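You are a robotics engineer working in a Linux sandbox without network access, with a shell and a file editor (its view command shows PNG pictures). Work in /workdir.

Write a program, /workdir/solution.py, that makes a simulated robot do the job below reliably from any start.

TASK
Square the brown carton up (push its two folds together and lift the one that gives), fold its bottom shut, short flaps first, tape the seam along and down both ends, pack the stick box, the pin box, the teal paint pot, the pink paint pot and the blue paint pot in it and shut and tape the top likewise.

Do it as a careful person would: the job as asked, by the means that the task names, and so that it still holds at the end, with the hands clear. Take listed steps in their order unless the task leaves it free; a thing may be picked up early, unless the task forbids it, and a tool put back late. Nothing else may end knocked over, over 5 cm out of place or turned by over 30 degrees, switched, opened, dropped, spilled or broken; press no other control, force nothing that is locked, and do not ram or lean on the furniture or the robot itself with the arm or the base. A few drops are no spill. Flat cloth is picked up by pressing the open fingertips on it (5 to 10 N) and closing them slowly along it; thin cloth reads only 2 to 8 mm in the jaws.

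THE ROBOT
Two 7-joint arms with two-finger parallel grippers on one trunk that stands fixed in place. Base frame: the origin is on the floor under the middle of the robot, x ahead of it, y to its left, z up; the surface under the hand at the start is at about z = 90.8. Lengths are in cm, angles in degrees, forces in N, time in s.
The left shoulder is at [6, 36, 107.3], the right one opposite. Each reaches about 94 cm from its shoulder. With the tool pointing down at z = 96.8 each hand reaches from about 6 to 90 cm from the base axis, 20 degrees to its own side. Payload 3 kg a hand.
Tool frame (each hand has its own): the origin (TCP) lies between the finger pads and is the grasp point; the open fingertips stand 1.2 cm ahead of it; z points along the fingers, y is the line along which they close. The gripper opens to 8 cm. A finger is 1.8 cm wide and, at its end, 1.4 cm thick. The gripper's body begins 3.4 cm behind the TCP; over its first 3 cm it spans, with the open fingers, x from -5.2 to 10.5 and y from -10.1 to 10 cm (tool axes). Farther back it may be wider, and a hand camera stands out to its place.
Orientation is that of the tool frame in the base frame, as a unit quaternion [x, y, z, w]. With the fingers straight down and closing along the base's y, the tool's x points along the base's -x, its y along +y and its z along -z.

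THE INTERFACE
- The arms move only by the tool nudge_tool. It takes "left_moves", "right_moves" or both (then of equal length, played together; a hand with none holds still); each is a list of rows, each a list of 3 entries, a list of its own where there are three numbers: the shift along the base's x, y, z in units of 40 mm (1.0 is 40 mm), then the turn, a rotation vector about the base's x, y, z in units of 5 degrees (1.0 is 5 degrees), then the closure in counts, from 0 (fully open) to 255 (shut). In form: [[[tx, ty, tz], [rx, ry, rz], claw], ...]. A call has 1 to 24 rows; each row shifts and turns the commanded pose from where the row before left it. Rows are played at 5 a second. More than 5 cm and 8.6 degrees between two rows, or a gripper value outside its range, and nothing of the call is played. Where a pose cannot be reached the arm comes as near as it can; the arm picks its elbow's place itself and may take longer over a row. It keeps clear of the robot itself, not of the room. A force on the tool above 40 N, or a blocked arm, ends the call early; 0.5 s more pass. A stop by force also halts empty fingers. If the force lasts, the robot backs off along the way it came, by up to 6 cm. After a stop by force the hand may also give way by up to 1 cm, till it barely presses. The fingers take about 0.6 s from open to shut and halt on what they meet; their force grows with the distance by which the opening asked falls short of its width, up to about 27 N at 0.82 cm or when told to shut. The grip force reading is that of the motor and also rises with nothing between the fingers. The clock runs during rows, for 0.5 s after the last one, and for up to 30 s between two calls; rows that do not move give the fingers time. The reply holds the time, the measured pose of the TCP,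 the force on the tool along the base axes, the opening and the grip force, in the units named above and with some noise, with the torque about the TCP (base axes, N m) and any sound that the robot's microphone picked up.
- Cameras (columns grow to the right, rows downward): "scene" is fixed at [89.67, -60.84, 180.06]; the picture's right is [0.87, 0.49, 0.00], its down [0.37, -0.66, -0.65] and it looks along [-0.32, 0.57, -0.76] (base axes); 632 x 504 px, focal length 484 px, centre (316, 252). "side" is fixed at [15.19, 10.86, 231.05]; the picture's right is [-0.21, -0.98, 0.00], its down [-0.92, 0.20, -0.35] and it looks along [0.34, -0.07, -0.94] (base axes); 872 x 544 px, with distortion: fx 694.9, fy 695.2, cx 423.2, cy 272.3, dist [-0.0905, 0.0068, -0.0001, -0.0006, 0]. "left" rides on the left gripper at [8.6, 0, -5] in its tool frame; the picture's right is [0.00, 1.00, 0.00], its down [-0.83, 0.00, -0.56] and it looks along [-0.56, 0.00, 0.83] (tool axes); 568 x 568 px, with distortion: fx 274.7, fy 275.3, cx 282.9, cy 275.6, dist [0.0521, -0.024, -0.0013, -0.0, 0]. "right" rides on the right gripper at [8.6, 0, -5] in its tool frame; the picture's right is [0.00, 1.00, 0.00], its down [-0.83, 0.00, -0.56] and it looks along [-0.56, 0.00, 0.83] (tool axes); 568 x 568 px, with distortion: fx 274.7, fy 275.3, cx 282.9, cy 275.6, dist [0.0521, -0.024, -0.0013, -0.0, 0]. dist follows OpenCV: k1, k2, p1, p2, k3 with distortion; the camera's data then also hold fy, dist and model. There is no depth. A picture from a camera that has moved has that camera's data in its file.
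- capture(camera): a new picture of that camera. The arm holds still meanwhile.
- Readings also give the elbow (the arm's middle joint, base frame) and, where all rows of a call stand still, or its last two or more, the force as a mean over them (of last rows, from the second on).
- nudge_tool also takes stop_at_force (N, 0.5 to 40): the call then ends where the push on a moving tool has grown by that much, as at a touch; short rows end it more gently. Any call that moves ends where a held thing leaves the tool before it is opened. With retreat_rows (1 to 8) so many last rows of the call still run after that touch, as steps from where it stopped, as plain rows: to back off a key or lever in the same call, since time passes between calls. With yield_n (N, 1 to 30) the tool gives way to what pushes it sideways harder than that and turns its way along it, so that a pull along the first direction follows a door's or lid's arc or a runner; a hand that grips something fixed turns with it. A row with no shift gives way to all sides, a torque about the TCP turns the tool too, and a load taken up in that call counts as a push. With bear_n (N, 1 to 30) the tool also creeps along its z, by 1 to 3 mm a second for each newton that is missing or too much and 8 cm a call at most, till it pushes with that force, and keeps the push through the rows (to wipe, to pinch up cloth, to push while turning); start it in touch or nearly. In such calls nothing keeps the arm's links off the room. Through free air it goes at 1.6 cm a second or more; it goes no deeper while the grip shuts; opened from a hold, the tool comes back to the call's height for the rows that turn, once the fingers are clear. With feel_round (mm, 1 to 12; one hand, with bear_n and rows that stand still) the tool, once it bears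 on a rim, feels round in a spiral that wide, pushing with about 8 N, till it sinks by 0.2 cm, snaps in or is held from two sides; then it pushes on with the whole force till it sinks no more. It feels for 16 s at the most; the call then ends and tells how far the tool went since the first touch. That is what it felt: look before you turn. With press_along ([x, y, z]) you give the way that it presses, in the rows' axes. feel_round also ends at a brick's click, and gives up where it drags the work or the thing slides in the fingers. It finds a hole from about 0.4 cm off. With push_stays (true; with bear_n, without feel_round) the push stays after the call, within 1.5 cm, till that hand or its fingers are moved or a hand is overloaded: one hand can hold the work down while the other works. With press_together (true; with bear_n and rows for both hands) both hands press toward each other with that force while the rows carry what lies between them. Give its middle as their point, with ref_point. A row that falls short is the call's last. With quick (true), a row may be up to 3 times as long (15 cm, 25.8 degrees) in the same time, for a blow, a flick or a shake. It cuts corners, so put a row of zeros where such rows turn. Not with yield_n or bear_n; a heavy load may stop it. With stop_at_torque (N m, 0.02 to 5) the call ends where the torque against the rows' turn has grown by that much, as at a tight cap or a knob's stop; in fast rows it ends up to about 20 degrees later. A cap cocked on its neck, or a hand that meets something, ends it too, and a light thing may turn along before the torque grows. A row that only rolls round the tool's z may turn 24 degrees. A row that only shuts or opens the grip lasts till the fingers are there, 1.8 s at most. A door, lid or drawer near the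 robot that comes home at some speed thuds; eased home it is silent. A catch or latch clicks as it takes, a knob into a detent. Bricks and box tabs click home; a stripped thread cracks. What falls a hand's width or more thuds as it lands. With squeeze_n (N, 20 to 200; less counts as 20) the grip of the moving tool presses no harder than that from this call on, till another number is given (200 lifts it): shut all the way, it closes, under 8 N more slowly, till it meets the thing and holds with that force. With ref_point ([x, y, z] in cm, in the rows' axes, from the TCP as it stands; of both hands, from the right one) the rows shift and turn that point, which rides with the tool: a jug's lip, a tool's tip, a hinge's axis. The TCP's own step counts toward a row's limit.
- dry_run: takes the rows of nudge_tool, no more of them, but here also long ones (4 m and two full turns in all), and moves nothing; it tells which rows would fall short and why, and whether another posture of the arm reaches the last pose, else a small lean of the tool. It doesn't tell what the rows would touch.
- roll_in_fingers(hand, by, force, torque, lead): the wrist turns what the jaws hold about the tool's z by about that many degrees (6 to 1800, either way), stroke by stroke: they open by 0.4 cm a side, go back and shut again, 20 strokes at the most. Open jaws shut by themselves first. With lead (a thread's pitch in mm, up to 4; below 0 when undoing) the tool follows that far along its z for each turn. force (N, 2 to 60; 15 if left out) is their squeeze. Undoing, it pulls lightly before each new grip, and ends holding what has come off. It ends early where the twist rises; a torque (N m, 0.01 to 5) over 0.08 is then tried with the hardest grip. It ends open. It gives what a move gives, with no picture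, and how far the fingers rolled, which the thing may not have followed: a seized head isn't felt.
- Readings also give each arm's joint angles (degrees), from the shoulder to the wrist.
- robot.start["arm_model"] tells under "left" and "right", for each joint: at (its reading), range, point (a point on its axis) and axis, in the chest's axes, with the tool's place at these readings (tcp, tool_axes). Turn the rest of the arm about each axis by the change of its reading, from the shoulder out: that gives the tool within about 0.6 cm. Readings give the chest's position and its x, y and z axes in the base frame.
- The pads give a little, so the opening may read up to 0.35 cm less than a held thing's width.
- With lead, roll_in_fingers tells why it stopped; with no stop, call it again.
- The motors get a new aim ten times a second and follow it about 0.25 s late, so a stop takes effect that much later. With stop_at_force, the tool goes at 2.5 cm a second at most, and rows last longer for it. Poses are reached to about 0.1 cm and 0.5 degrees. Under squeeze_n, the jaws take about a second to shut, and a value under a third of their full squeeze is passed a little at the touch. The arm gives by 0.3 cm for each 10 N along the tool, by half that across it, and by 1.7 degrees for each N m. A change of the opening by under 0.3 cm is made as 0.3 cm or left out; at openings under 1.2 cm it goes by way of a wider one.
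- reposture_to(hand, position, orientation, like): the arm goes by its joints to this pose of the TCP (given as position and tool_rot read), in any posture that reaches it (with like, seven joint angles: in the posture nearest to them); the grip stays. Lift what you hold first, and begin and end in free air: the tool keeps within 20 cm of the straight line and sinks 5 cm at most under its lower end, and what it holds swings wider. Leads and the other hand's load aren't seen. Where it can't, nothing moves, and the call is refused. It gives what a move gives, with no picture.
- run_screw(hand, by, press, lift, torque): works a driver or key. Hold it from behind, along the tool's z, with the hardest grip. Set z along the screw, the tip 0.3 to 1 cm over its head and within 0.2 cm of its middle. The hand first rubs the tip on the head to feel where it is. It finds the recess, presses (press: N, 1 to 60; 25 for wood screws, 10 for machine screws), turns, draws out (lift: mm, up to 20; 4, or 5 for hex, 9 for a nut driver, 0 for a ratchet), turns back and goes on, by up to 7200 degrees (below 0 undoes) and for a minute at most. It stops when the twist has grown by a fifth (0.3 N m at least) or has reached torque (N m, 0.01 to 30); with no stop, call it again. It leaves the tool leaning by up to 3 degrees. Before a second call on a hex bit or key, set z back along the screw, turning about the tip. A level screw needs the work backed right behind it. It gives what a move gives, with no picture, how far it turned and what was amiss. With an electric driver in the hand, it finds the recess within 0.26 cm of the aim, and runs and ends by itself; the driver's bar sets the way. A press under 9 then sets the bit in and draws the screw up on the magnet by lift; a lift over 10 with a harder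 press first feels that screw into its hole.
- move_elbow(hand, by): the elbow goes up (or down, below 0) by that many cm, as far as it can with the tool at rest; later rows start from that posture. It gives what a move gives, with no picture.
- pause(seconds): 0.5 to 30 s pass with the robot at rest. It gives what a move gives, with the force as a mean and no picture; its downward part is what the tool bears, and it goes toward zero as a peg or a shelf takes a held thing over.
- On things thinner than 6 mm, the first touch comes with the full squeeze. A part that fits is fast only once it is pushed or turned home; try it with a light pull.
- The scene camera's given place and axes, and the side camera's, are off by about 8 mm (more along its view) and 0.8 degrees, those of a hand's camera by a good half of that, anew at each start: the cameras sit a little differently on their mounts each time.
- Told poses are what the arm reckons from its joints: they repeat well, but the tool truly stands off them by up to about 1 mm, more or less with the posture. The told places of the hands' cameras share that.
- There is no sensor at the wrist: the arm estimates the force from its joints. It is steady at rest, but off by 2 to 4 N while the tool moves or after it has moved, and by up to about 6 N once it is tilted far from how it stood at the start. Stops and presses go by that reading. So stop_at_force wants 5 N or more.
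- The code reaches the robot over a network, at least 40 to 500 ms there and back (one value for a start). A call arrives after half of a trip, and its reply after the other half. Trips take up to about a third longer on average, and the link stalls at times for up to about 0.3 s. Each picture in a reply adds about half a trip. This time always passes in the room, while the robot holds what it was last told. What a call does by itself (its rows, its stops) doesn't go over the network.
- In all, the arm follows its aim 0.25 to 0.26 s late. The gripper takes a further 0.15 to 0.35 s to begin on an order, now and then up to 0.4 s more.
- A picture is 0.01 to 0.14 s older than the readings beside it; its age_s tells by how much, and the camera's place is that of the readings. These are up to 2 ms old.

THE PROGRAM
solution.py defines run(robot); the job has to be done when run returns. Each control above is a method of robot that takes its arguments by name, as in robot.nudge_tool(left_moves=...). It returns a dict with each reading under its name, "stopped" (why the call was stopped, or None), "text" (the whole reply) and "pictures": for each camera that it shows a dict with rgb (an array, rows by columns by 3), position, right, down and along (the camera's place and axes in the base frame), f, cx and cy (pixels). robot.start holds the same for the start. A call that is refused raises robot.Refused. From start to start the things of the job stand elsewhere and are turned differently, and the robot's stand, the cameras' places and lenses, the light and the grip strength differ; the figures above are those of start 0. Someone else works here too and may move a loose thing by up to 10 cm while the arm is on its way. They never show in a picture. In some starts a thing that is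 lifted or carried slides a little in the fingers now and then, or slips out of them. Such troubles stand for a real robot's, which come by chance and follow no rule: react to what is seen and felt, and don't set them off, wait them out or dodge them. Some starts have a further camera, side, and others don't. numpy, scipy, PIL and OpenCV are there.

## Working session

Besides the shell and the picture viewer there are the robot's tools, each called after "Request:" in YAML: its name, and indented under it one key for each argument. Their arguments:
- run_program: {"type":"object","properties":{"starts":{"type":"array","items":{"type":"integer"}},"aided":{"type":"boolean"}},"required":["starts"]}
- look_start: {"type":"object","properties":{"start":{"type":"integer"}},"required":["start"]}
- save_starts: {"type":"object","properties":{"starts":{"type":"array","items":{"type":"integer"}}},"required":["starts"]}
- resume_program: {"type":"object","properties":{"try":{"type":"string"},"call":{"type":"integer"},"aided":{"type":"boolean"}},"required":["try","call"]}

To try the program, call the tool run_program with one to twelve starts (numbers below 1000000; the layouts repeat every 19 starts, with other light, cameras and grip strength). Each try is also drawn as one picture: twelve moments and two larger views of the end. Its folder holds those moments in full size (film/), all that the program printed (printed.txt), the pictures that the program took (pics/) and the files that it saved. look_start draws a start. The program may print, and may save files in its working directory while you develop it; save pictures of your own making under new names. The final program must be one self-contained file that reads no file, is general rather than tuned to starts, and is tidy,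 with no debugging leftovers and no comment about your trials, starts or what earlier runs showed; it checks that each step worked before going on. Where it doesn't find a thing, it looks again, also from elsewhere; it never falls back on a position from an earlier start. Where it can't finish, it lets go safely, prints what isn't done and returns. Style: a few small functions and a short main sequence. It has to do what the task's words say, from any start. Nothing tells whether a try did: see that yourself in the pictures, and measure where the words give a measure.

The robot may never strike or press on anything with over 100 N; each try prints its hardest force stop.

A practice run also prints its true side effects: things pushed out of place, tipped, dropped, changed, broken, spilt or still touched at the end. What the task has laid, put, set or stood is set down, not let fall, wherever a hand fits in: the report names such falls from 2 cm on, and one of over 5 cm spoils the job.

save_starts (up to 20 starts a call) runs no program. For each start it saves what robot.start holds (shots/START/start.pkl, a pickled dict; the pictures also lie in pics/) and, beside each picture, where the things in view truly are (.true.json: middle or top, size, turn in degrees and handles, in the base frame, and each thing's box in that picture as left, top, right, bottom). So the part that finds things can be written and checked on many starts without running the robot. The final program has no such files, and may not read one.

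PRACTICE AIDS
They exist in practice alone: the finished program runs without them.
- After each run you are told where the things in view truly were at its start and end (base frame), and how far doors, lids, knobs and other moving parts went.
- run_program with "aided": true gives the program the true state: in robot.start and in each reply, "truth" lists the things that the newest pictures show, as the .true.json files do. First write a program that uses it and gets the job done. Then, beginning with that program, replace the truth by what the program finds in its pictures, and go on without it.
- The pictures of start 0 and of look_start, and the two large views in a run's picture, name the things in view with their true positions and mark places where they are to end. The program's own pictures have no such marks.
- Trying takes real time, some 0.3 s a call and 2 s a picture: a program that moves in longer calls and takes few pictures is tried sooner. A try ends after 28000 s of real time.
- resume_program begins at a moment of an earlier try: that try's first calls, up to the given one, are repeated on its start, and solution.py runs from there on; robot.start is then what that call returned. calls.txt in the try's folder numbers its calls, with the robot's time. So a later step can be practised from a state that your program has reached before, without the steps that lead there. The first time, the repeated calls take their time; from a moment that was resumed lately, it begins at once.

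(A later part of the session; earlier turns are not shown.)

```bash
cd /workdir; sed -n 561,1020p solution.py
```

```text
    def find_carton(self, foot, flaps):
        """Notes where the carton stands, how square it is and how its upper flaps are folded; gives the views."""
        def shape(numbers, view):
            middle = Site([*numbers[:2], self.rim().at[2] - 4.95], numbers[2])
            return view.local(middle.world(panels(numbers[4:], [90 * self.upright] * 2, numbers[3])))
        self.foot, views, best = foot, [self.view(hand) for hand in HANDS], (None, 0.42)
        for shift in lattice((0, -7, 7), (0, -7, 7), (0, -20, 20)):
            guess = np.r_[shift + [*foot.at[:2], foot.yaw], 90, flaps]
            for reaches in (COARSE, FINE) if best[1] < 0.6 else ():
                best = max(best, fit(views, "carton", shape, guess, vec(8, 8, 20, 4, 12, 12), reaches), key=lambda f: f[1])
        if best[0] is None:
            raise Failed("the carton doesn't stand as it should")
        self.foot, self.corner, self.flaps = Site([*best[0][:2], self.top], best[0][2]), best[0][3], best[0][4:]
        return views

    def holds(self, name, view):
        """Whether a view shows a thing inside the open carton."""
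        return any(room(point[None], [(self.foot, (17, 24, 10))]) == 0 for point in view.blobs(name, self.top + 4))

    def confirm(self, name, hands):
        """Looks at a thing again just before it is touched. A site that this close view doubts holds if a look round upholds it."""
        def unmoved(site):
            return site and norm(site.at - before.at) < 1.5 and ("pot" in name or abs(site.yaw - before.yaw) < 6)
        self.sought, before = name, self.things[name]
        parts = GUN_LIES["face down"][0] if name == "tape gun" and self.lie != "face up" else SHAPES[name]
        now = self.locate(name, parts, [self.view(hand) for hand in hands])
        if unmoved(now):
            self.things[name] = now
        elif not unmoved(self.doubted):
            self.things[name], self.doubted = now or before, before
            raise Moved(f"the {name} isn't where it was")
        return self.things[name]


def rest(rig, bench, *hands):
    """Lifts the hands out of the way, to where their cameras see the carton."""
    for hand in sorted(hands or HANDS, key=lambda h: bench.outward(rig.aim[h][0], h)):
        way = [rig.aim[hand]]
        while way[-1][0][2] < bench.top + 27:
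            position, rotation = lifted(way[-1], 2)
            inward = (rig.arm[hand].shoulder - position) / 40
            way.append((position if rig.arm[hand].spans((position, rotation)) else position + inward, rotation))
        rig.opening[hand] = 8
        rig.move(**{hand: way})
        rig.ready(hand, [(bench.station.at + [-7, 18 * SIDE[hand], 38], leaning(135 * SIDE[hand], -12))])


# Each lookout is x, y (to the hand's own side, as far as the wall allows), the height, the camera's azimuth and the lean.
FIRST_LOOKOUTS = [(56, 24, 37, 180, -10), (64, 18, 35, 90, 0), (64, 16, 33, 5, 0), (56, 22, 37, 150, 0),
                  (64, 15, 13, 150, 0), (60, 22, 30, 130, 0)]
FURTHER_LOOKOUTS = [(48, 26, 38, 212, 0), (64, 27, 36, 178, -16), (70, 48, 33, 135, 0),
                    (66, 55, 33, 100, 0), (70, 42, 33, 30, 0), (66, 27, 33, -25, 0)]


def look_round(rig, bench, lookouts, hands=HANDS):
    views = []
    for x, y, z, azimuth, lean in lookouts:
        rig.move(**{h: [(vec(x, min(y * SIDE[h], 27), bench.top + z), leaning(azimuth * SIDE[h], lean))] * 3 for h in hands})
        views += [bench.view(hand) for hand in hands]
    return views


def find_all(rig, bench, names, views, hands=HANDS, lookouts=FURTHER_LOOKOUTS):
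    """Finds the named things, with further looks from other places for those that the views don't show."""
    names = [name for name in names if not any(bench.find(name, some) for some in (views, *([view] for view in views)))]
    if names and not lookouts:
        raise Failed("can't see the " + ", the ".join(names))
    if names:
        back = {hand: [rig.aim[hand]] for hand in hands}
        find_all(rig, bench, names, look_round(rig, bench, lookouts[:1], hands), hands, lookouts[1:])
        rig.move(**back)


def let_go(rig, hands=HANDS):
    rig.grip(**{hand: min(8, rig.width(hand) + 1.5) for hand in hands})
    for hand in hands:
        rig.shift(hand, -6 * rig.aim[hand][1][:, 2], step=1.5)


def keep_at(rig, bench, step, hands=HANDS):
    """Repeats a step until it tells that it is done; where something has moved, the hands let go and look anew."""
    for _ in range(24):
        try:
            if step(rig, bench):
                return
        except Moved as trouble:
            print(f"Looking again: {trouble}.")
            let_go(rig, hands)
            rest(rig, bench, *hands)
            views = look_round(rig, bench, FURTHER_LOOKOUTS[:2], hands)
            unseen = [name for name in bench.things if not bench.find(name, views)]
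            if bench.sought in unseen:
                find_all(rig, bench, [bench.sought], views, hands, FURTHER_LOOKOUTS[2:])
            rest(rig, bench, *hands)
            if bench.foot:
                bench.find_carton(bench.foot, bench.flaps)
    raise Failed("too many attempts")


def feel_counter(rig, bench):
    """The counter's height, by a touch on a bare spot between the things."""
    options = []
    for spot in bench.things["carton"].world(lattice(range(-18, 13, 2), range(-38, 24, 2), [0])):
        hand, (depth, left, _) = "left" if spot[1] > 0 else "right", rig.counter.local(spot)
        if depth > 3 and left < -18 and rig.arm[hand].spans((spot + 18 * Z, AWAY)):
            options += [(hand, (spot + 1.23 * Z, leaning(azimuth * SIDE[hand], 0))) for azimuth in (90, 135, 180)]
    if not options:
        return bench.top
    hand, pose = max(options, key=lambda o: room(hand_points(o[1], 0), bench.solids()) - abs(abs(o[1][0][1]) - 20) / 9)
    rig.opening[hand] = 0
    rig.move(**{hand: [lifted(pose, 14), lifted(pose, 6)]}, step=3)
    if not rig.shift(hand, -4.4 * Z, step=0.4, touch=8):
        rig.shift(hand, -3.2 * Z, step=0.1, touch=6)
    height = rig.pose(hand)[0][2] - 1.23
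    rig.move(**{hand: [lifted(pose, 16)]}, step=3)
    return height if abs(height - bench.top) < 1.1 else bench.top


def survey(rig, bench):
    """Finds the counter and all that is on it."""
    overviews = [View(camera, picture, white_of(picture), np.zeros(6)) for camera, picture in rig.reply["pictures"].items()]
    sites = [bench.locate("carton", SHAPES["carton"], [view]) for view in overviews if view.camera not in HANDS]
    if min((abs(site.world(-8.5 * Y)[1]) for site in sites if site), default=0) > 38:
        raise Failed("the carton lies too far to one side for both hands")
    views = look_round(rig, bench, FIRST_LOOKOUTS)
    find_all(rig, bench, ["carton"], views[:4])
    bench.calibrate(views, 3)
    find_all(rig, bench, SHAPES, views)
    rig.counter = find_counter(views, bench.top, max((site.at for site in bench.things.values()), key=Y.dot) + 3 * Y)
    bench.top = feel_counter(rig, bench)
    bench.calibrate(views, 0.02)
    for name in SHAPES:
        bench.things[name].at[2] = bench.top
        bench.find(name, views)
    settle(rig, bench)


def settle(rig, bench):
    """Notes the room that the wall and the instruction card take, and picks the station where the carton is to stand."""
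    middle = rig.counter.local(bench.things["carton"].world(-8.5 * Y))[1]
    ground = rig.counter.local(np.concatenate([footprint(*solid) for solid in bench.solids("tape gun")]))
    free_depth = max(38, ground[abs(ground[:, 1] - middle) < 33, 0].max() + 4)
    card, wall = rig.counter.moved([free_depth + 15, middle, 0]), rig.counter.moved([20, 10.5, 0])
    bench.fixed = [(card, (30, 48, 20)), (wall, (100, 20, 100))]
    y = np.clip(bench.things["tape gun"].at[1] + 34, -4, 4)
    edge = rig.counter.world((y - rig.counter.at[1]) * Y)[0]
    bench.station = Site([np.clip(edge + 11, 66, 68), y, bench.top], 0)


# ---------------------------------------------------------------- erecting

AWAY = leaning(0, 0)


def tube_site(flat):
    """Where the opened carton is to lie so that both hands can take its flaps."""
    x, y, z = flat.world(-9.5 * Y)
    return Site([np.clip(x, 68, 72), np.clip(y, -9, 6), z], np.clip(y / 2, -4, 3))


def squaring_way(flat, fold=-30.2, height=0.8):
    """Both hands' poses as the right one lifts its fold toward the left one, while they slide the carton to the tube's site."""
    def pair(angle, tilt=15):
        site = flat.toward(tube_site(flat).moved(0.6 * Y), np.interp(angle, (20, 47), (0, 1)))
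        lean, closing = np.clip(angle - 45, 5, 32), 17 * (cos(2) - cos(angle)) - np.interp(angle, (15, 50), (0, 0.7))
        return (site.pose(vec(-2, 12.7, 1.8 * sin(lean) + 0.3 * (angle > 20) - 0.08),
                          rot(X, -lean) @ tool(-Z, Y), tip=(-0.9, 0, 1.23)),
                site.pose(vec(-2, fold + closing, height + 17 * (sin(angle) - sin(2))),
                          rot(X, tilt) @ tool(-Z, -X), tip=(0, -4, 1.23)))
    return [pair(angle) for angle in (2, *range(5, 86, 5))] + [pair(85, tilt) for tilt in (7, -1)]


def flap_pinches(site, pitch=0, lift=0, shear=0, back=0):
    """Both hands' poses on the short bottom flaps of the open tube, which is pitched up from lying and sheared."""
    middle = (13.55 * sin(pitch) + 8.85 * cos(pitch) + lift) * Z
    return [site.pose(middle + rot(Y, pitch) @ [-11 - back, side * (12 * cos(shear) + 0.2), 1.15 + side * 12 * sin(shear)],
                      rot(Y, pitch) @ tool(X, Z)) for side in (1, -1)]


def standing_way(tube, foot):
    """Both hands' poses as they come to the flaps, turn the tube bottom up, bend it past square and stand it."""
    way = [flap_pinches(tube, 0, 11, back=8), flap_pinches(tube, back=6), flap_pinches(tube), flap_pinches(tube, 0, 7)]
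    way += [flap_pinches(tube.toward(foot.moved(-3 * X), k), 60 * k, 7) for k in np.arange(1, 7) / 6]
    way += [flap_pinches(foot.moved(-3 * X), 60, 7, 47 * (1 - abs(k))) for k in np.linspace(-0.8, 1, 10)]
    return way + [flap_pinches(foot, 89, 1), flap_pinches(foot, 89, -0.2)]


def square_up(rig, bench, height):
    """Pushes the folds together and lifts the right one; the right hand ends holding the open tube down."""
    def squeeze():
        return (rig.force("left") - rig.force("right")) @ flat.axes[:, 1]
    way = squaring_way(bench.things["carton"])
    rig.ready_both([[lifted(pose, 10) for pose in way[0]], *way[::2]])
    flat = bench.confirm("carton", HANDS)
    start = squaring_way(flat, height=height)[0]
    rig.opening.update(left=0, right=8)
    rig.both([[lifted(pose, 1) for pose in start]], step=1.5)
    rig.both([start, squaring_way(flat, -28, height)[0]], step=0.3)
    for fold in np.arange(-27.6, -25.5, 0.2):
        way = squaring_way(flat, fold, height)
        rig.both(way[:1])
        if squeeze() > 23:
            break
    rig.both(way[1:5], step=0.6)
    if squeeze() < 9:
        raise Moved("the carton's fold didn't rise")
    rig.both(way[5:10], step=0.6, turn=2)
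    rig.both(way[10:], step=0.6, turn=2)
    rig.press("right", 9)
    return True


def stand_up(rig, bench):
    """Takes the open tube by its short bottom flaps and stands it bottom up at the station."""
    tube = tube_site(bench.things["carton"])
    rig.move(left=[(rig.aim["left"][0] + shift, rig.aim["left"][1]) for shift in ([0, 2.5, 5], [-8, 6, 22])], step=2)
    rig.opening["left"] = 6.5
    rig.ready("left", [pair[0] for pair in standing_way(tube, bench.station)])
    numbers, share = fit([bench.view("left")], "carton",
                         lambda numbers, view: view.local(Site([*numbers[:2], bench.top], numbers[2]).world(lying(numbers[3]))),
                         vec(*tube.at[:2], tube.yaw, 90), vec(3, 3, 6, 6))
    if share < 0.4 or abs(numbers[3] - 90) > 12:
        raise Failed("the carton didn't open")
    tube = Site([*numbers[:2], bench.top], numbers[2]).moved(-10 * cos(numbers[3]) * Y)
    way = standing_way(tube, bench.station)
    rig.move(left=[pair[0] for pair in way[1:3]], step=2)
    rig.pinch("left")
    rig.move(right=[(rig.aim["right"][0] + shift, rig.aim["right"][1]) for shift in ([0, -1, 3], [-7, -7, 8])], step=2)
    rig.opening["right"] = 6.5
    rig.ready("right", [pair[1] for pair in way])
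    rig.move(right=[pair[1] for pair in way[1:3]], step=2)
    rig.pinch("right")
    rig.both(way[3:-1], step=1.5, turn=5)
    rig.both(way[-1:], step=0.3)
    rig.grip(left=6, right=6)
    rig.both([flap_pinches(bench.station, 89, back=6), flap_pinches(bench.station, 75, back=12)], step=2)
    del bench.things["carton"]
    rest(rig, bench)
    bench.find_carton(bench.station, (0, 0))


# ---------------------------------------------------------------- folding

def fold_short_flaps(rig, bench):
    """Bends both short flaps far in at once, so that they stay down."""
    def tips(y, z):
        return [bench.rim().pose(vec(0, side * y, z - 0.35), rot(X, -15 * side) @ AWAY, tip=(0, 4.7 * side, 0.5))
                for side in (1, -1)]

    def on_flaps(angle):
        radius = np.interp(angle, (30, 70), (6, 4))
        return tips(12 - radius * sin(angle) + 1.2 * cos(angle), radius * cos(angle) + 1.2 * sin(angle))
    way = [on_flaps(angle) for angle in range(0, 136, 15)]
    rig.ready_both([tips(17, 16), tips(15, 6), *way])
    rig.both([tips(15, 6)], step=2)
    rig.both(way, step=0.6)
    rig.both([*way[:3:-1], tips(15, 11), tips(17, 16)], step=1)
    rest(rig, bench)
    bench.find_carton(bench.foot, (68, bench.flaps[1]))
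    if bench.flaps[0] < 45:
        raise Failed("the short flaps don't stay down")


def taping_site(bench):
    """The station with the seam turned toward the robot, so that the right wrist can follow it."""
    return bench.station.moved(0 * Z, 80 + 0.75 * (bench.station.at[1] + 4) * bench.upright)


def turn_carton(rig, bench, goal, flare=0):
    """Takes the long flaps by their top edges, bends them out by `flare` and slides the carton to a new site."""
    def pinches(share, bend, away=0):
        rim = bench.foot.toward(goal, share).moved(bench.rim().at - bench.foot.at)
        grips = rot(X, -20 if bench.upright else -45) @ tool(-Z, Y), rot(X, -15) @ tool(-Z, -Y)
        return [rim.pose(vec(8.67 * side, y, 0) + away * back + rot(Y, bend * side) @ (7 * Z), rot(Y, bend * side) @ grip)
                for side, y, back, grip in zip((1, -1), (9.5, -1), (8 * Z if flare else vec(0, 6, 4.5), vec(0, -4, 8)), grips)]
    way = [pinches(0, 0, 1)] + [pinches(0, flare * k) for k in (0, 0.5, 1, 0.5)] + [pinches(k, 0) for k in np.linspace(0, 1, 17)]
    rig.ready_both(way)
    rig.opening.update(left=7, right=7)
    rig.both(way[1:2], step=1.5)
    rig.pinch(*HANDS)
    rig.both(way[2:], turn=5)
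    rig.grip(left=5, right=5)
    rig.both([[lifted(pose, 7) for pose in way[-1]]], step=1.5)
    rest(rig, bench)
    bench.find_carton(goal, (bench.flaps[0], -flare / 4))


def astride(rim, x, z, lean=24):
    """The left hand's pose with a finger on each side of the seam."""
    return rim.pose(vec(x, -0.5, z), rot(X, lean) @ tool(-Z, -Y), tip=(0, 4, 1.2))


def from_side(rim, x, z, lean=30, edge=-0.9, y=-1):
    """The left hand's pose as it reaches in across its long flap, with both fingers along the seam."""
    return rim.pose(vec(x, y, z), leaning(0, lean), tip=(edge, 0, 1.2))


def fold_long_flaps(rig, bench):
    """Folds the long flaps over the short ones; the left hand ends holding both down."""
    def pinch(angle, y=-9.7):
        return rim.pose(vec(8.5, y, 0) + rot(Y, -angle) @ [0.17, 0, 7], rot(Y, -angle) @ tool(Y, Z))

    def on_flap(angle, radius):
        return -8.5 + radius * sin(angle) - 0.35 * cos(angle), radius * cos(angle) + 0.35 * sin(angle)

    def pushing(angle):
        return from_side(rim, *on_flap(angle, np.interp(angle, (50, 70), (6.5, 5))), edge=np.interp(angle, (50, 70), (0.9, -0.9)))
    rim, start = bench.rim().moved(0 * Z, -180), bench.flaps[1]
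    rig.ready("right", [lifted(pinch(start, -19), 10), pinch(start, -19), pinch(start), pinch(61), pinch(61, -17)])
    rig.ready("left", [from_side(rim, 0, 15), from_side(rim, 1, 0), pushing(-25), astride(rim, -9, 9, 10), astride(rim, -4, 0),
                       from_side(rim, -12, 7, 58), from_side(rim, -6.5, 0, 58)])
    rig.opening.update(left=8, right=5)
    rig.both([(from_side(rim, 0, 10), pinch(start, -19)), (from_side(rim, 1, 4, y=0), pinch(start, -15))], step=2)
    rig.both([(from_side(rim, 1, -0.5, y=0), pinch(start))], step=0.8)
    rig.pinch("right")
    rig.move(right=[pinch(angle) for angle in range(5, 46, 5)], turn=3)
    rig.move(left=[from_side(rim, 0, 8, y=0), from_side(rim, -2, 11)], step=1.2)
    rig.move(right=[pinch(angle) for angle in (50, 55, 61)], turn=3)
    rig.move(left=[from_side(rim, -12, 11), pushing(-27)])
    rig.move(left=[pushing(angle) for angle in range(-12, 89, 10)], step=0.7)
    rig.move(left=[pushing(50), from_side(rim, -8, 8, edge=0.9), from_side(rim, -8, 10, edge=0.9)], step=1.5)
    rig.move(left=[astride(rim, -9, 9, 10), astride(rim, -7, 5.5, 10)])
    rig.move(left=[astride(rim, *on_flap(angle, 5), 10) for angle in (35, 48, 61)], step=0.7)
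    rig.grip(right=1.25)
    rig.move(right=[pinch(61, -17)], step=1.5)
    rig.shift("right", vec(-3, -16, 8))
    rig.move(left=[astride(rim, -4, 1.7, 15), astride(rim, -4, 1.4)], step=0.7, turn=3)
    rig.move(left=[astride(rim, -4, 0.2)], step=0.3)
    rig.press("left", 18)
    rest(rig, bench, "right")
    bench.find_carton(bench.foot, (90, 90))
    if bench.flaps[1] < 78:
        raise Failed("the long flaps aren't shut")


# ---------------------------------------------------------------- taping

GUN_HOLD = vec(4.4, 0, 2.9)
GUN_GRIP = leaning(180, -17)
MOST_SLIDE = 2.5  # a gun that has slid farther in the fingers is laid down and gripped anew
ROLLER = vec(23.3, -3.2, 2.9)
RIBBON = np.vstack([disc(0, 0, 1.2, (-2.4, 2.4)), lattice([-7], (-0.2, 0), (-2.4, 2.4))])  # the tape about the roller


def roller_at(lid, hold, y, z, tilt, x=0):
    """The right hand's pose with the roller at a point of the seam; `hold` is the roller's pose in the tool's frame."""
    return lid.pose(vec(x, y, z), rot(X, tilt) @ rot(Y, 90) @ hold[1].T, tip=hold[0])


def gun_hold(slide=0, swivel=0):
    axes = GUN_GRIP.T @ rot(Y, swivel)
    return axes @ (ROLLER - GUN_HOLD + slide * X), axes


def gun_way(gun, lid):
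    """The right hand's poses from the lying gun to where its roller hangs over the seam's far end."""
    grip, hanging = gun.pose(GUN_HOLD, GUN_GRIP), vec(lid.at[0] + 3, lid.at[1] - 34, gun.at[2] + 29)
    return [grip, lifted(grip, 3), (0.65 * grip[0] + 0.35 * hanging, grip[1]), (hanging, roller_at(lid, gun_hold(), 0, 0, 20)[1]),
            *(roller_at(lid, gun_hold(), 12.3, 9.4, 22, x) for x in (14, 0))]


def grip_handle(rig, bench, point, rotation, onward):
    """Grips the gun's handle at a point of the gun's frame, in a posture that suits the onward way; gives where it came from."""
    grip = bench.things["tape gun"].pose(point, rotation)
    above = grip[0] + [min(-4, 72 - grip[0][0]), 0, 22], grip[1]
    rig.ready("right", [above, grip, *onward])
    rig.move(right=[lifted(grip, 9)] * 2, step=2.5)
    grip = bench.confirm("tape gun", ["right"]).pose(point, rotation)
    rig.opening["right"] = 5.5
    if rig.move(right=[lifted(grip, 5), grip], step=0.5, touch=8):
        raise Moved("the fingers met something above the tape gun")
    rig.grip(right=0)
    if abs(rig.width("right") - 2.2) > 0.3:
        raise Moved("the tape gun isn't in the fingers")
    return above


def camera_along(gun):
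    """The azimuth along the gun, forward or back, to which the right wrist can turn its camera."""
    return 0 if (30 - gun.yaw) % 360 < 180 else -180


def drag_gun(rig, bench):
    """Draws the gun away from the carton with the shut fingertips on its roll."""
    roll = bench.things["tape gun"].world([13, 0, 6])
    pose, shift = (roll, leaning(0, 30) if roll[0] > 78 else leaning(-90, -15)), vec(np.clip(70 - roll[0], -2, 3), -9, 0)
    rig.ready("right", [lifted(pose, 20), pose, (roll + shift, pose[1])])
    rig.opening["right"] = 0
    rig.move(right=[lifted(pose, 8)], step=2)
    rig.move(right=[lifted(pose, -1)], step=0.3, touch=8)
    rig.press("right", 13)
    rig.shift("right", shift, step=0.6)


def topple_gun(rig, bench):
    """Pushes the gun over onto a face if it stands on edge."""
    gun = bench.things["tape gun"]
    way = [gun.pose(vec(11, y, z), leaning(camera_along(gun), 0)) for y, z in ((7, 19), (7, 9.3), (-3, 9.3), (-3, 19))]
    rig.ready("right", way)
    rig.opening["right"] = 0
    rig.move(right=way[1:], step=1)


def flip_gun(rig, bench):
    """Lifts the gun by its handle's end, lets it swing through in the fingers and lays it handily on its other face."""
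    def hand(x, z, lean=0, turn=0):
        return goal.pose(vec(x, 0, z), rot(Z, turn) @ rot(Y, -lean) @ leaning(camera, 0))
    gun, goal = bench.things["tape gun"], bench.station.moved([-10, -33, 0], -8)
    camera = camera_along(gun)
    swing = [hand(-12, 38, 0, -90 - camera), hand(-12, 38), hand(-4, 38, 60)]
    swing += [hand(-12, 38, 0, k * (-180 - 2 * camera)) for k in (0, 0.5, 1)]
    lowering = [hand(24 - 27.5 * cos(angle), 2.9 + 27.5 * sin(angle), 0, 180) for angle in range(80, -1, -10)]
    above = grip_handle(rig, bench, vec(-3.6, 0, 2.1), leaning(camera, 18 * (cos(gun.yaw + camera) > 0.5)), swing + lowering)
    rig.grip(squeeze=20, right=0)
    rig.move(right=[above, *swing, *lowering], step=1, turn=4)
    rig.grip(right=5)
    rig.shift("right", 8 * Z, step=2)
    bench.things["tape gun"] = goal


def take_gun(rig, bench, lid, remedies):
    """Grips the tape gun by its handle, and gives the way on from there; a gun that lies badly is laid anew first."""
    gun = bench.things["tape gun"]
    onward = gun_way(gun, lid) + [roller_at(lid, gun_hold(), *spot) for spot in ((6, 0, 8), (-12.5, -4.4, 64))]
    handy = bench.lie == "face up" and rig.arm["right"].posture(onward, rig.counter)[0] is not None
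    needed = hand_points(onward[0], 6) if handy else footprint(gun.moved([3, 2, 0]), (36, 30))
    free = room(needed, [(bench.foot, OPEN_CARTON)]) > 0
    if not (free and handy):
        (next(remedies) if free else drag_gun)(rig, bench)
        raise Moved("the tape gun has been laid anew")
    grip_handle(rig, bench, GUN_HOLD, GUN_GRIP, onward)
    return gun_way(bench.things["tape gun"], lid)[1:]


def sight_roller(rig, bench, lid):
    """Lowers the roller into the left camera's view, and gives how far the gun has slid and swivelled in the right hand."""
    def shape(numbers, view):
        (position, rotation), (roller, axes) = rig.pose("right"), gun_hold(*numbers)
        return [view.local(position + (roller + RIBBON @ axes.T) @ rotation.T)]
    slip = np.zeros(2)
    for z in (9.4, 6.2, 3):
        if slip[0] < MOST_SLIDE:
            rig.move(right=[roller_at(lid, gun_hold(*slip), 17 - z / 2, z, 22)] * 2, step=1.5)
            numbers, share = fit([bench.view("left")], "tape", shape, slip + [z - 3, 0], vec(3, 15))
            slip = numbers if share > 0.4 else slip
    return slip


def lay_tape(rig, lid, hold):
    """Rolls the tape up the far end, along the seam and down the near end, and cuts it; the left hand makes way.

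    Tells whether the tape was heard to run off the roll all along.
    """
    def roll(*spots, step=0.25):
        rig.heard = ""
        rig.move(right=[roller_at(lid, hold, *spot) for spot in spots], step=step, turn=2.6 * step)
        return rig.heard.count("rip") > 1
    for _ in range(3):
        roll((11, 4, 20), (15.5, 3, 22), (15.5, -4.3, 13), step=1.5)
```

```bash
cd /workdir; sed -n 1021,1410p solution.py
```

```text
        ran = roll((12.2, -4.3, 13), (11.8, -2.8, 17), (11.5, -0.8, 22), step=0.2)
        roll((13, -0.2, 22), (13.3, 0.6, 22), (13, 1.9, 22), (10.9, 1.9, 22), (10.9, 1.6, 22), step=0.5)
        rig.press("right", rig.force("right")[2] + 9)
        lid = lid.moved((rig.aim["right"][0] - roller_at(lid, hold, 10.9, 0.8, 22)[0]) * Z)
        stuck = roll((5.8, 0.7, 8))
        if ran and stuck:
            break
    if not stuck:
        roll((11, 4, 20), (15.5, 6, 22), (15.5, 6, 22, 14), step=1.5)
        return False
    rig.shift("left", vec(-2, 3, 4), step=1)
    rig.move(left=[from_side(lid, -12, 7, 58), from_side(lid, -6.5, 1.5, 58)])
    rig.move(left=[from_side(lid, -6.5, -0.3, 58)], step=0.3)
    rig.press("left", 16)
    ran &= roll((0, 0.6, 25), (-8, 0.3, 47), (-12.3, 0.1, 58), step=0.35)
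    tilt = np.interp(rig.reply["right_gripper_force"], (22, 32), (68, 60))  # a weak grip needs a shorter lever
    roll((-13.8, 0.3, 60), (-15, 0, 60), (-14.6, -1.1, tilt), step=0.4)
    ran &= roll((-12.45, -1.1, tilt), (-12.45, -4.4, tilt), step=0.2)
    roll((-16, -4, tilt - 15), (-24, 3, 20, 10), step=1.5)
    return ran


def use_gun(rig, bench):
    """Fetches the gun, lays a strip and puts the gun back where it lay; tells whether the tape ran."""
    def attempt(rig, bench):
        if not ran:
            rig.press("left", 18)
        way, hold = take_gun(rig, bench, lid, remedies), gun_hold()
        homes.append(bench.things["tape gun"])
        rig.move(right=way[:2] if ran else way, step=2, turn=4)
        if not ran:
            slip = sight_roller(rig, bench, lid)
            hold = gun_hold(*slip)
            if slip[0] < MOST_SLIDE:
                ran.append(lay_tape(rig, lid, hold))
            rig.move(right=way[2 if ran else 3:0:-1], step=2, turn=4)
        laid = homes[0].pose(ROLLER, hold[1].T, tip=hold[0])
        rig.move(right=[lifted(laid, 7), lifted(laid, 2)], step=2, turn=4)
        rig.move(right=[laid], step=0.4)
        rig.grip(right=5)
        rig.shift("right", 8 * Z, step=2)
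        return bool(ran)
    lid, homes, ran, remedies = bench.rim().moved(0.35 * Z, -180), [], [], cycle((topple_gun, flip_gun))
    keep_at(rig, bench, attempt, ["right"])
    return ran[0]


def taped_share(rim, view):
    """The share of the seam's length that shows a deeper orange than the flaps beside it."""
    pixels = view.pixels(view.local(rim.world(lattice((-5.5, -1, 1, 5.5), np.linspace(-11, 11, 23), [0.35]))))
    left, *middle, right = sample(view.likeness("tape"), pixels.reshape(4, -1, 2))
    return np.mean(np.maximum(*middle) - (left + right) / 2 > 0.1)


def tape_seam(rig, bench):
    """Tapes the seam that the left hand holds shut; a faulty strip gets a second one over it."""
    for second in (False, True):
        if second:
            rim = bench.rim().moved(0 * Z, -180)
            rig.ready("left", [astride(rim, -4, 12), astride(rim, -4, 0), from_side(rim, -12, 7, 58)])
            rig.move(left=[astride(rim, -4, 0.2)], step=0.6)
            rig.press("left", 18)
        ran = use_gun(rig, bench)
        rest(rig, bench)
        views = bench.find_carton(bench.foot, (90, 90))
        if (ran or second) and max(taped_share(bench.rim(), view) for view in views) > 0.9:
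            return
    raise Failed("the tape doesn't cover the seam")


# ---------------------------------------------------------------- turning over

def wall_holds(foot, angle, height, gap=-0.45):
    """Both hands' poses with their fingertips on the carton's long walls, rolled by an angle."""
    lean = 10 * cos(angle)
    return [foot.pose(vec(side * (8.85 + gap + 0.9 * abs(sin(lean))), 0, height),
                      rot(X, angle) @ rot(Y, -side * lean) @ tool(-side * X, -Z), tip=(0, 0, 1.2)) for side in (1, -1)]


def turn_over(rig, bench):
    """Takes the carton between both hands and stands it on its other end."""
    hands = partial(wall_holds, bench.foot)
    way = [hands(angle, 19.5) for angle in range(0, 181, 6)]
    leave = [hands(180, 7.5, 1), hands(180, 10, 2.5), hands(180, 28, 2.5)]
    rig.ready_both([hands(0, 34, 2), hands(0, 11.5, 2), *way, *leave])
    rig.both([hands(0, 11.5, 2)], step=2)
    rig.both([hands(0, 11.5)], step=0.4)
    rig.both([*way, hands(180, 8.5)], step=1.5)
    rig.both([hands(180, 7.4)], step=0.3)
    rig.both(leave, step=1.5)
    bench.upright = True
    rest(rig, bench)
    bench.find_carton(bench.foot, (0, 0))


# ---------------------------------------------------------------- making room and packing

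LANE = 2.9  # the hand with its camera fills the carton's width when its fingers are this far off the seam
SLOTS = [(1, -1), (-1, -1), (1, 1), (-1, 1), (1, 0)]  # the lane and the end of the carton
HOLD_OFFSET = {"pin box": 0.8, "stick box": -LANE}
WIDE = 7.2


def packing_site(bench):
    return bench.station.moved(-3.5 * X)


class Errand:
    """One hand's dealings with one thing. A grip is (camera azimuth, lean, opening); shut fingers slide the thing."""

    def __init__(self, rig, bench, name, hand, site=None):
        self.rig, self.bench, self.name, self.hand = rig, bench, name, hand
        self.site, self.solids, (self.middle, self.size) = site or bench.things[name], bench.solids(name), BLOCKS[name][0]

    def hold(self, site, grip):
        azimuth, lean, opening = grip
        rotation, top = leaning(azimuth - self.site.yaw, lean), self.middle + self.size[2] * Z
        if not opening:
            inward = rotation[:, 2] * [1, 1, 0] * (lean > 40)
            return site.pose(top - 0.4 * Z - 1.2 * inward / max(abs(inward[1]), 3 / self.size[0]), rotation, tip=(-0.9 * np.sign(lean), 0, 1.2))
        if lean:
            return site.pose(top - 1.2 * Z, rotation)
        return site.pose(top - 0.5 * Z, rotation, tip=(-HOLD_OFFSET.get(self.name, 0.3), 0, 0))

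    def leeway(self, site, grip):
        """The room round the hand; there is none out of reach, or where a lean takes the wrist down beside the carton."""
        pose, arm, foot = self.hold(site, grip), self.rig.arm[self.hand], self.bench.foot
        cramped = foot and grip[1] and room([arm.wrist(pose)], [(foot, vec(*OPEN_CARTON) + 20 * Z)]) < 14
        return room(hand_points(pose, grip[2]), self.solids) if arm.spans(lifted(pose, 7)) and not cramped else 0

    def grips(self, leans, opening):
        """The grips for which there is room, the best first; azimuths are counted as the wrist winds."""
        round_, side = "pot" in self.name or not opening, SIDE[self.hand]
        turns = (side * (np.arange(0, 360, 15) if round_ else self.site.yaw + vec(0, 180)) + 40) % 360 - 40
        grips = [(side * turn, lean, opening) for turn, lean in product(turns[turns < 235], leans) if round_ or abs(lean) < 20]
        rated = {grip: self.leeway(self.site, grip) for grip in grips}
        return sorted((grip for grip in grips if rated[grip] > 0.6),
                      key=lambda grip: abs(grip[1]) / 20 + abs(sin(grip[0])) / 2 - min(rated[grip], 2.5))

    def way_to(self, site, grip):
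        """From high beside the station down to the thing."""
        hold = self.hold(site, grip)
        high = max([7] + [z for z in (11, 15, 19) if self.rig.arm[self.hand].spans(lifted(hold, z + 3))])
        return [(self.bench.station.at + [-3, 21 * SIDE[self.hand], 28], hold[1]), lifted(hold, high), lifted(hold, 6), hold]

    def way_in(self, grip, slot):
        """From beside the station over the carton's flaps and down into a slot."""
        (lane, end), foot = slot, self.bench.foot
        gate, last = self.way_to(self.site, grip)[0][0], 180 * SIDE[self.hand] * (lane > 0)
        over = foot.world([LANE * lane, 0, 24])
        way = [(gate + (over - gate) * k, leaning(grip[0] + (last + foot.yaw - grip[0]) * k, 0)) for k in (0, 0.5, 1)]
        return way + [lifted(way[-1], -13), foot.pose(vec(LANE * lane, 2.15 * end, self.size[2] + 0.15 + 0.3 * abs(end)),
                                                      rot(X, 7 * end) @ leaning(last, 0))]

    def works(self, way, grip, rest=()):
        clear = all(room(hand_points(pose, grip[2]), self.solids) > 0.5 for ends in zip(way, way[1:]) for pose in between(*ends, 3, 15))
        return clear and self.rig.can_follow(self.hand, [*way, *rest])

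    def packing_grip(self, slot):
        for grip in self.grips([0], WIDE)[:8]:
            if self.works(self.way_to(self.site, grip), grip, self.way_in(grip, slot)):
                return grip
        return None

    def spots(self, busy):
        """Free spots for the thing, the near and roomy ones first."""
        def bearing(point):
            return np.degrees(np.arctan2(*(point - self.rig.arm[self.hand].shoulder)[1::-1]))
        rated = []
        for at in lattice(range(50, 91, 2), SIDE[self.hand] * np.arange(12, 62, 2), self.site.at[2:]):
            spot = Site(at, self.site.yaw + bearing(at) - bearing(self.site.at))
            ground, way = footprint(spot, self.size), norm(at - self.site.at)
            gap, on_counter = room(ground, self.solids), self.rig.counter.local(ground)
            if (way > 2 and gap > 1.2 and on_counter[:, 0].min() > 2.5 and at[1] > self.bench.things["tape gun"].at[1] - 10
                    and room(busy, [(spot, self.size)]) > 1.5):
                rated.append((way + 15 * (at[0] > 83) - 4 * min(gap, 5) - 2 * min(-on_counter[:, 1].mean(), 16), spot))
        return [spot for _, spot in sorted(rated, key=lambda entry: entry[0])]

    def parkings(self, spots):
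        """Plans (errand, grip, spot) to carry or slide the thing to spots that lie well apart."""
        openings = [WIDE] if "pot" in self.name else [WIDE, 0] if "box" in self.name else [0]
        grips = [grip for opening in openings for grip in self.grips((0, -15, 15, 30, *([46] if opening else [38, 42])), opening)]
        gets_there, taken = cache(lambda grip: self.works(self.way_to(self.site, grip), grip)), []
        for spot in islice(spots, 80 if grips else 0):
            if any(norm(spot.at - other) < 5 for other in taken):
                continue
            free = all(room(footprint(self.site.toward(spot, k).moved(self.middle), self.size), self.solids) > 0.5
                       for k in np.linspace(0.2, 1, 7))
            fitting = (grip for grip in grips if (grip[2] or free) and self.leeway(spot, grip) > 0.8 and gets_there(grip))
            for grip in islice(fitting, 4):
                if self.works(self.way_to(self.site, grip)[:3] + self.way_to(spot, grip)[::-1], grip):
                    taken.append(spot.at)
                    yield self, grip, spot
                    break

    def go(self, way, **options):
        return self.rig.move(**{self.hand: way}, **options)

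    def take(self, grip, onward):
        """Goes to the thing, looks at it again and grips it or presses on it; gives the way that it came."""
        way, other = self.way_to(self.site, grip), HANDS[self.hand == "left"]
        if min(self.bench.outward(pose[0], self.hand) for pose in way) < 8:
            self.rig.ready(other, [(self.bench.station.at + [-14, 25 * SIDE[other], 42], leaning(135 * SIDE[other], -12))])
        self.rig.ready(self.hand, way + onward)
        self.go(way[1:3], step=3)
        way = self.way_to(self.bench.confirm(self.name, HANDS if self.name == "carton" else [self.hand]), grip)
        self.rig.grip(**{self.hand: grip[2]})
        if self.go([lifted(way[3], 0 if grip[2] else 0.7)], step=0.5, touch=8):
            raise Moved(f"the fingers met something above the {self.name}")
        if grip[2]:
            self.rig.grip(squeeze=20, **{self.hand: 0})
            if abs(self.rig.width(self.hand) - self.size[1]) > 0.7:
                raise Moved(f"the {self.name} isn't in the fingers")
        return way

    def set_down(self, way):
        self.go([way[2], lifted(way[3], 1)], step=1.5, turn=4)
        self.go(way[3:], step=0.3)
        self.rig.grip(**{self.hand: WIDE})

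    def drag(self, start, end, zigzag):
        """Slides the thing; one that is pressed near its edge has to go zigzag, or it would tip."""
        length = self.site.axes[:, 0]
        sways = cycle((0, -2.6 * zigzag * length * np.sign(length @ [1, SIDE[self.hand], 0])))
        self.go([(at + next(sways), rotation) for at, rotation in [start, *between(start, end, 0.9, 3)]] + [end], step=0.6)

    def park(self, grip, spot):
        onward = self.way_to(spot, grip)
        way = self.take(grip, onward[::-1])
        if grip[2]:
            self.go(way[2:3], step=1)
            self.set_down(onward)
        else:
            self.drag(way[3], onward[3], zigzag=grip[1] > 40)
        self.bench.things[self.name] = spot
        self.go(onward[2:0:-1], step=2.5)
        self.rig.grip(**{self.hand: 8})
        self.bench.confirm(self.name, [self.hand])
        self.go(onward[:1])

    def pack(self, grip, slot):
        """Sets the thing down in the carton and, unless it belongs in the middle, shoves it to its end."""
        onward = self.way_in(grip, slot)
        way = self.take(grip, onward)
        self.go(way[2:3], step=1)
        self.go(way[1:2] + onward[:3], step=2.5, turn=6)
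        if not self.lower(onward[3:]):
            self.go(onward[2::-1] + way[1:2], step=2.5, turn=6)
            self.set_down(way)
            raise Moved("the hand caught on the carton")
        self.rig.grip(**{self.hand: self.size[1] + 1.2})
        if slot[1]:
            self.shove(*slot, onward[2][1])
        self.go(onward[3:1:-1], step=2)
        if not self.bench.holds(self.name, self.bench.view(self.hand)):
            raise Moved(f"the {self.name} isn't in the carton")
        del self.bench.things[self.name]
        self.rig.shift(self.hand, vec(-6, 0, 5))

    def lower(self, way):
        """Lowers the thing into the carton, and tells whether it got down. If it slips out there, it is gripped anew."""
        try:
            self.go(way, step=0.5, touch=9)
        except Moved:
            self.rig.grip(**{self.hand: 8})
            self.go([lifted(way[0], -3), lifted(way[0], way[-1][0][2] - way[0][0][2] - 0.4)], step=0.5, touch=9)
            self.rig.grip(squeeze=20, **{self.hand: 0})
            self.go(way[-1:], step=0.5, touch=9)
        return self.rig.aim[self.hand][0][2] < way[-1][0][2] + 0.7

    def shove(self, lane, end, rotation):
        """Gets behind the thing with shut fingers, and pushes it by opening them."""
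        def fingers(y, z, roll=0):
            return self.bench.foot.world([LANE * lane, y * end, z]), rot(self.bench.foot.axes[:, 0], roll * end) @ rotation
        self.go([fingers(1.5, 7)], step=0.8)
        self.rig.grip(**{self.hand: 0})
        self.go([fingers(-2.15, 7, -7), fingers(-2.15, 4.3, -7)], step=0.8, turn=4)
        self.go([fingers(1, 3.8)], step=0.5, turn=3)
        for opening in (3, 5.5, 8):
            self.rig.grip(**{self.hand: opening})
        self.rig.opening[self.hand] = 7


def errands(rig, bench, names):
    """For each thing the hand on its side, and then the other one if it lies near the middle."""
    return [Errand(rig, bench, name, hand) for low, high in ((0, np.inf), (-10, 0)) for name in names for hand in HANDS
            if low < bench.outward(bench.things[name].at, hand) <= high]


def in_the_way(bench, busy):
    return [name for name in SIZES if name in bench.things and room(busy, [(bench.things[name], SIZES[name])]) < 0.6]


def parkings(rig, bench, names, busy, slot=None):
    """Plans to move one of the things off the busy points and, given a slot, to where it can be packed from; or a neighbour."""
    around = np.vstack([busy] + [footprint(bench.things[name], vec(*SIZES[name]) + 10) for name in names])
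    for movers, avoid, goal in ((names, busy, slot), (in_the_way(bench, around), around, None)):
        for errand in errands(rig, bench, movers):
            spots = (spot for spot in errand.spots(avoid)
                     if not goal or Errand(rig, bench, errand.name, errand.hand, spot).packing_grip(goal))
            yield from islice(errand.parkings(spots), 3)


def park_first(plans, trouble):
    for errand, grip, spot in plans:
        return errand.park(grip, spot)
    raise Failed(trouble)


def flat_site(rig, bench):
    """The nearest site of the flat carton at which both hands can get at its folds."""
    flat = bench.things["carton"]
    for shift in sorted(lattice(range(0, -15, -2), range(0, 13, 2), [0]), key=norm):
        way = squaring_way(Site(flat.at + shift, flat.yaw))
        if (room(hand_points(way[0][1], 8), bench.solids("carton", *SIZES)) > 1
                and all(rig.can_follow(hand, [lifted(poses[0], 10), *poses[::2]]) for hand, poses in zip(HANDS, zip(*way)))):
            return Site(flat.at + shift * (1 + 1.5 / max(norm(shift), 1)), flat.yaw)
    raise Failed("can't get at the carton's folds")


def busy_points(bench, flat):
    """Low points that the carton or the hands will pass while it is worked on, and those right behind it."""
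    tube = tube_site(flat)
    points = [bench.station.world(disc(0, 0, radius, [0])) for radius in (3, 7, 11, 15.4)]
    points += [bench.station.world(lattice(range(-24, -11, 3), range(-16, 7, 3), [3])),
               footprint(packing_site(bench), OPEN_CARTON), hand_points(bench.things["tape gun"].pose(GUN_HOLD, GUN_GRIP), 6),
               footprint(flat.moved(-8.5 * Y), (25, 39)), footprint(tube, (27.2, 25)), footprint(bench.station.moved(26 * X), (28, 24))]
    points += [hand_points(pose, opening) for pair in squaring_way(flat) + [flap_pinches(tube, back=back) for back in (0, 3, 6)]
               for pose, opening in zip(pair, (0, 8))]
    points += [hand_points(pose, 8) for hold in ((0, 11.5, 2), (180, 7.5, 1))
               for pose in wall_holds(taping_site(bench), *hold)]
    return np.concatenate(points)


def cut_off(rig, bench, name):
    """Whether the open carton will keep the hands from a thing."""
    later = bench.imagine(foot=packing_site(bench), things={kept: bench.things[kept] for kept in (name, "tape gun")})
    return not any(errand.packing_grip(SLOTS[0]) or any(errand.parkings(errand.spots([later.foot.at])))
                   for errand in errands(rig, later, [name]))


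def misplaced(rig, bench, busy):
    names, behind = in_the_way(bench, busy), in_the_way(bench, footprint(bench.station.moved(28 * X), (24, 44)))
    return names + [name for name in behind if name not in names and cut_off(rig, bench, name)]


def clearings(rig, bench, busy, names, moves):
    """The first parkings of those series of at most so many moves that leave nothing misplaced."""
    for errand, grip, spot in parkings(rig, bench, names, busy) if len(names) <= moves else ():
        after = bench.imagine(things={**bench.things, errand.name: spot})
        left = misplaced(rig, after, busy)
        if not left or any(clearings(rig, after, busy, left, moves - 1)):
            yield errand, grip, spot


def make_room(rig, bench):
    """Does one thing toward a clear work place, and tells whether it is clear."""
    flat = flat_site(rig, bench)
    busy = busy_points(bench, flat)
    names = misplaced(rig, bench, busy)
    if names:
        plans = (plan for spare in range(3) for plan in clearings(rig, bench, busy, names, len(names) + spare))
        park_first(plans, "there is no room for the " + ", the ".join(names))
    elif norm(flat.at - bench.things["carton"].at) > 1:
        park_first(Errand(rig, bench, "carton", "right").parkings([flat]), "can't slide the carton")
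    else:
        return True
    return False


def pack_one(rig, bench):
    """Packs one thing or brings one within reach, and tells whether all are in: the small ones first, then the stick box."""
    names = [name for name in SIZES if name in bench.things]
    slot, names = SLOTS[-len(names)], names[:-1] or names
    for errand in errands(rig, bench, names):
        grip = errand.packing_grip(slot)
        if grip:
            errand.pack(grip, slot)
            rest(rig, bench)
            bench.find_carton(bench.foot, bench.flaps)
            break
    else:
        park_first(parkings(rig, bench, names, [bench.foot.at], slot), "can't get at the " + ", the ".join(names))
    return not SIZES.keys() & bench.things.keys()


# ---------------------------------------------------------------- the job

def erect(rig, bench):
    heights = cycle((0.8, 0.95, 0.65))
```

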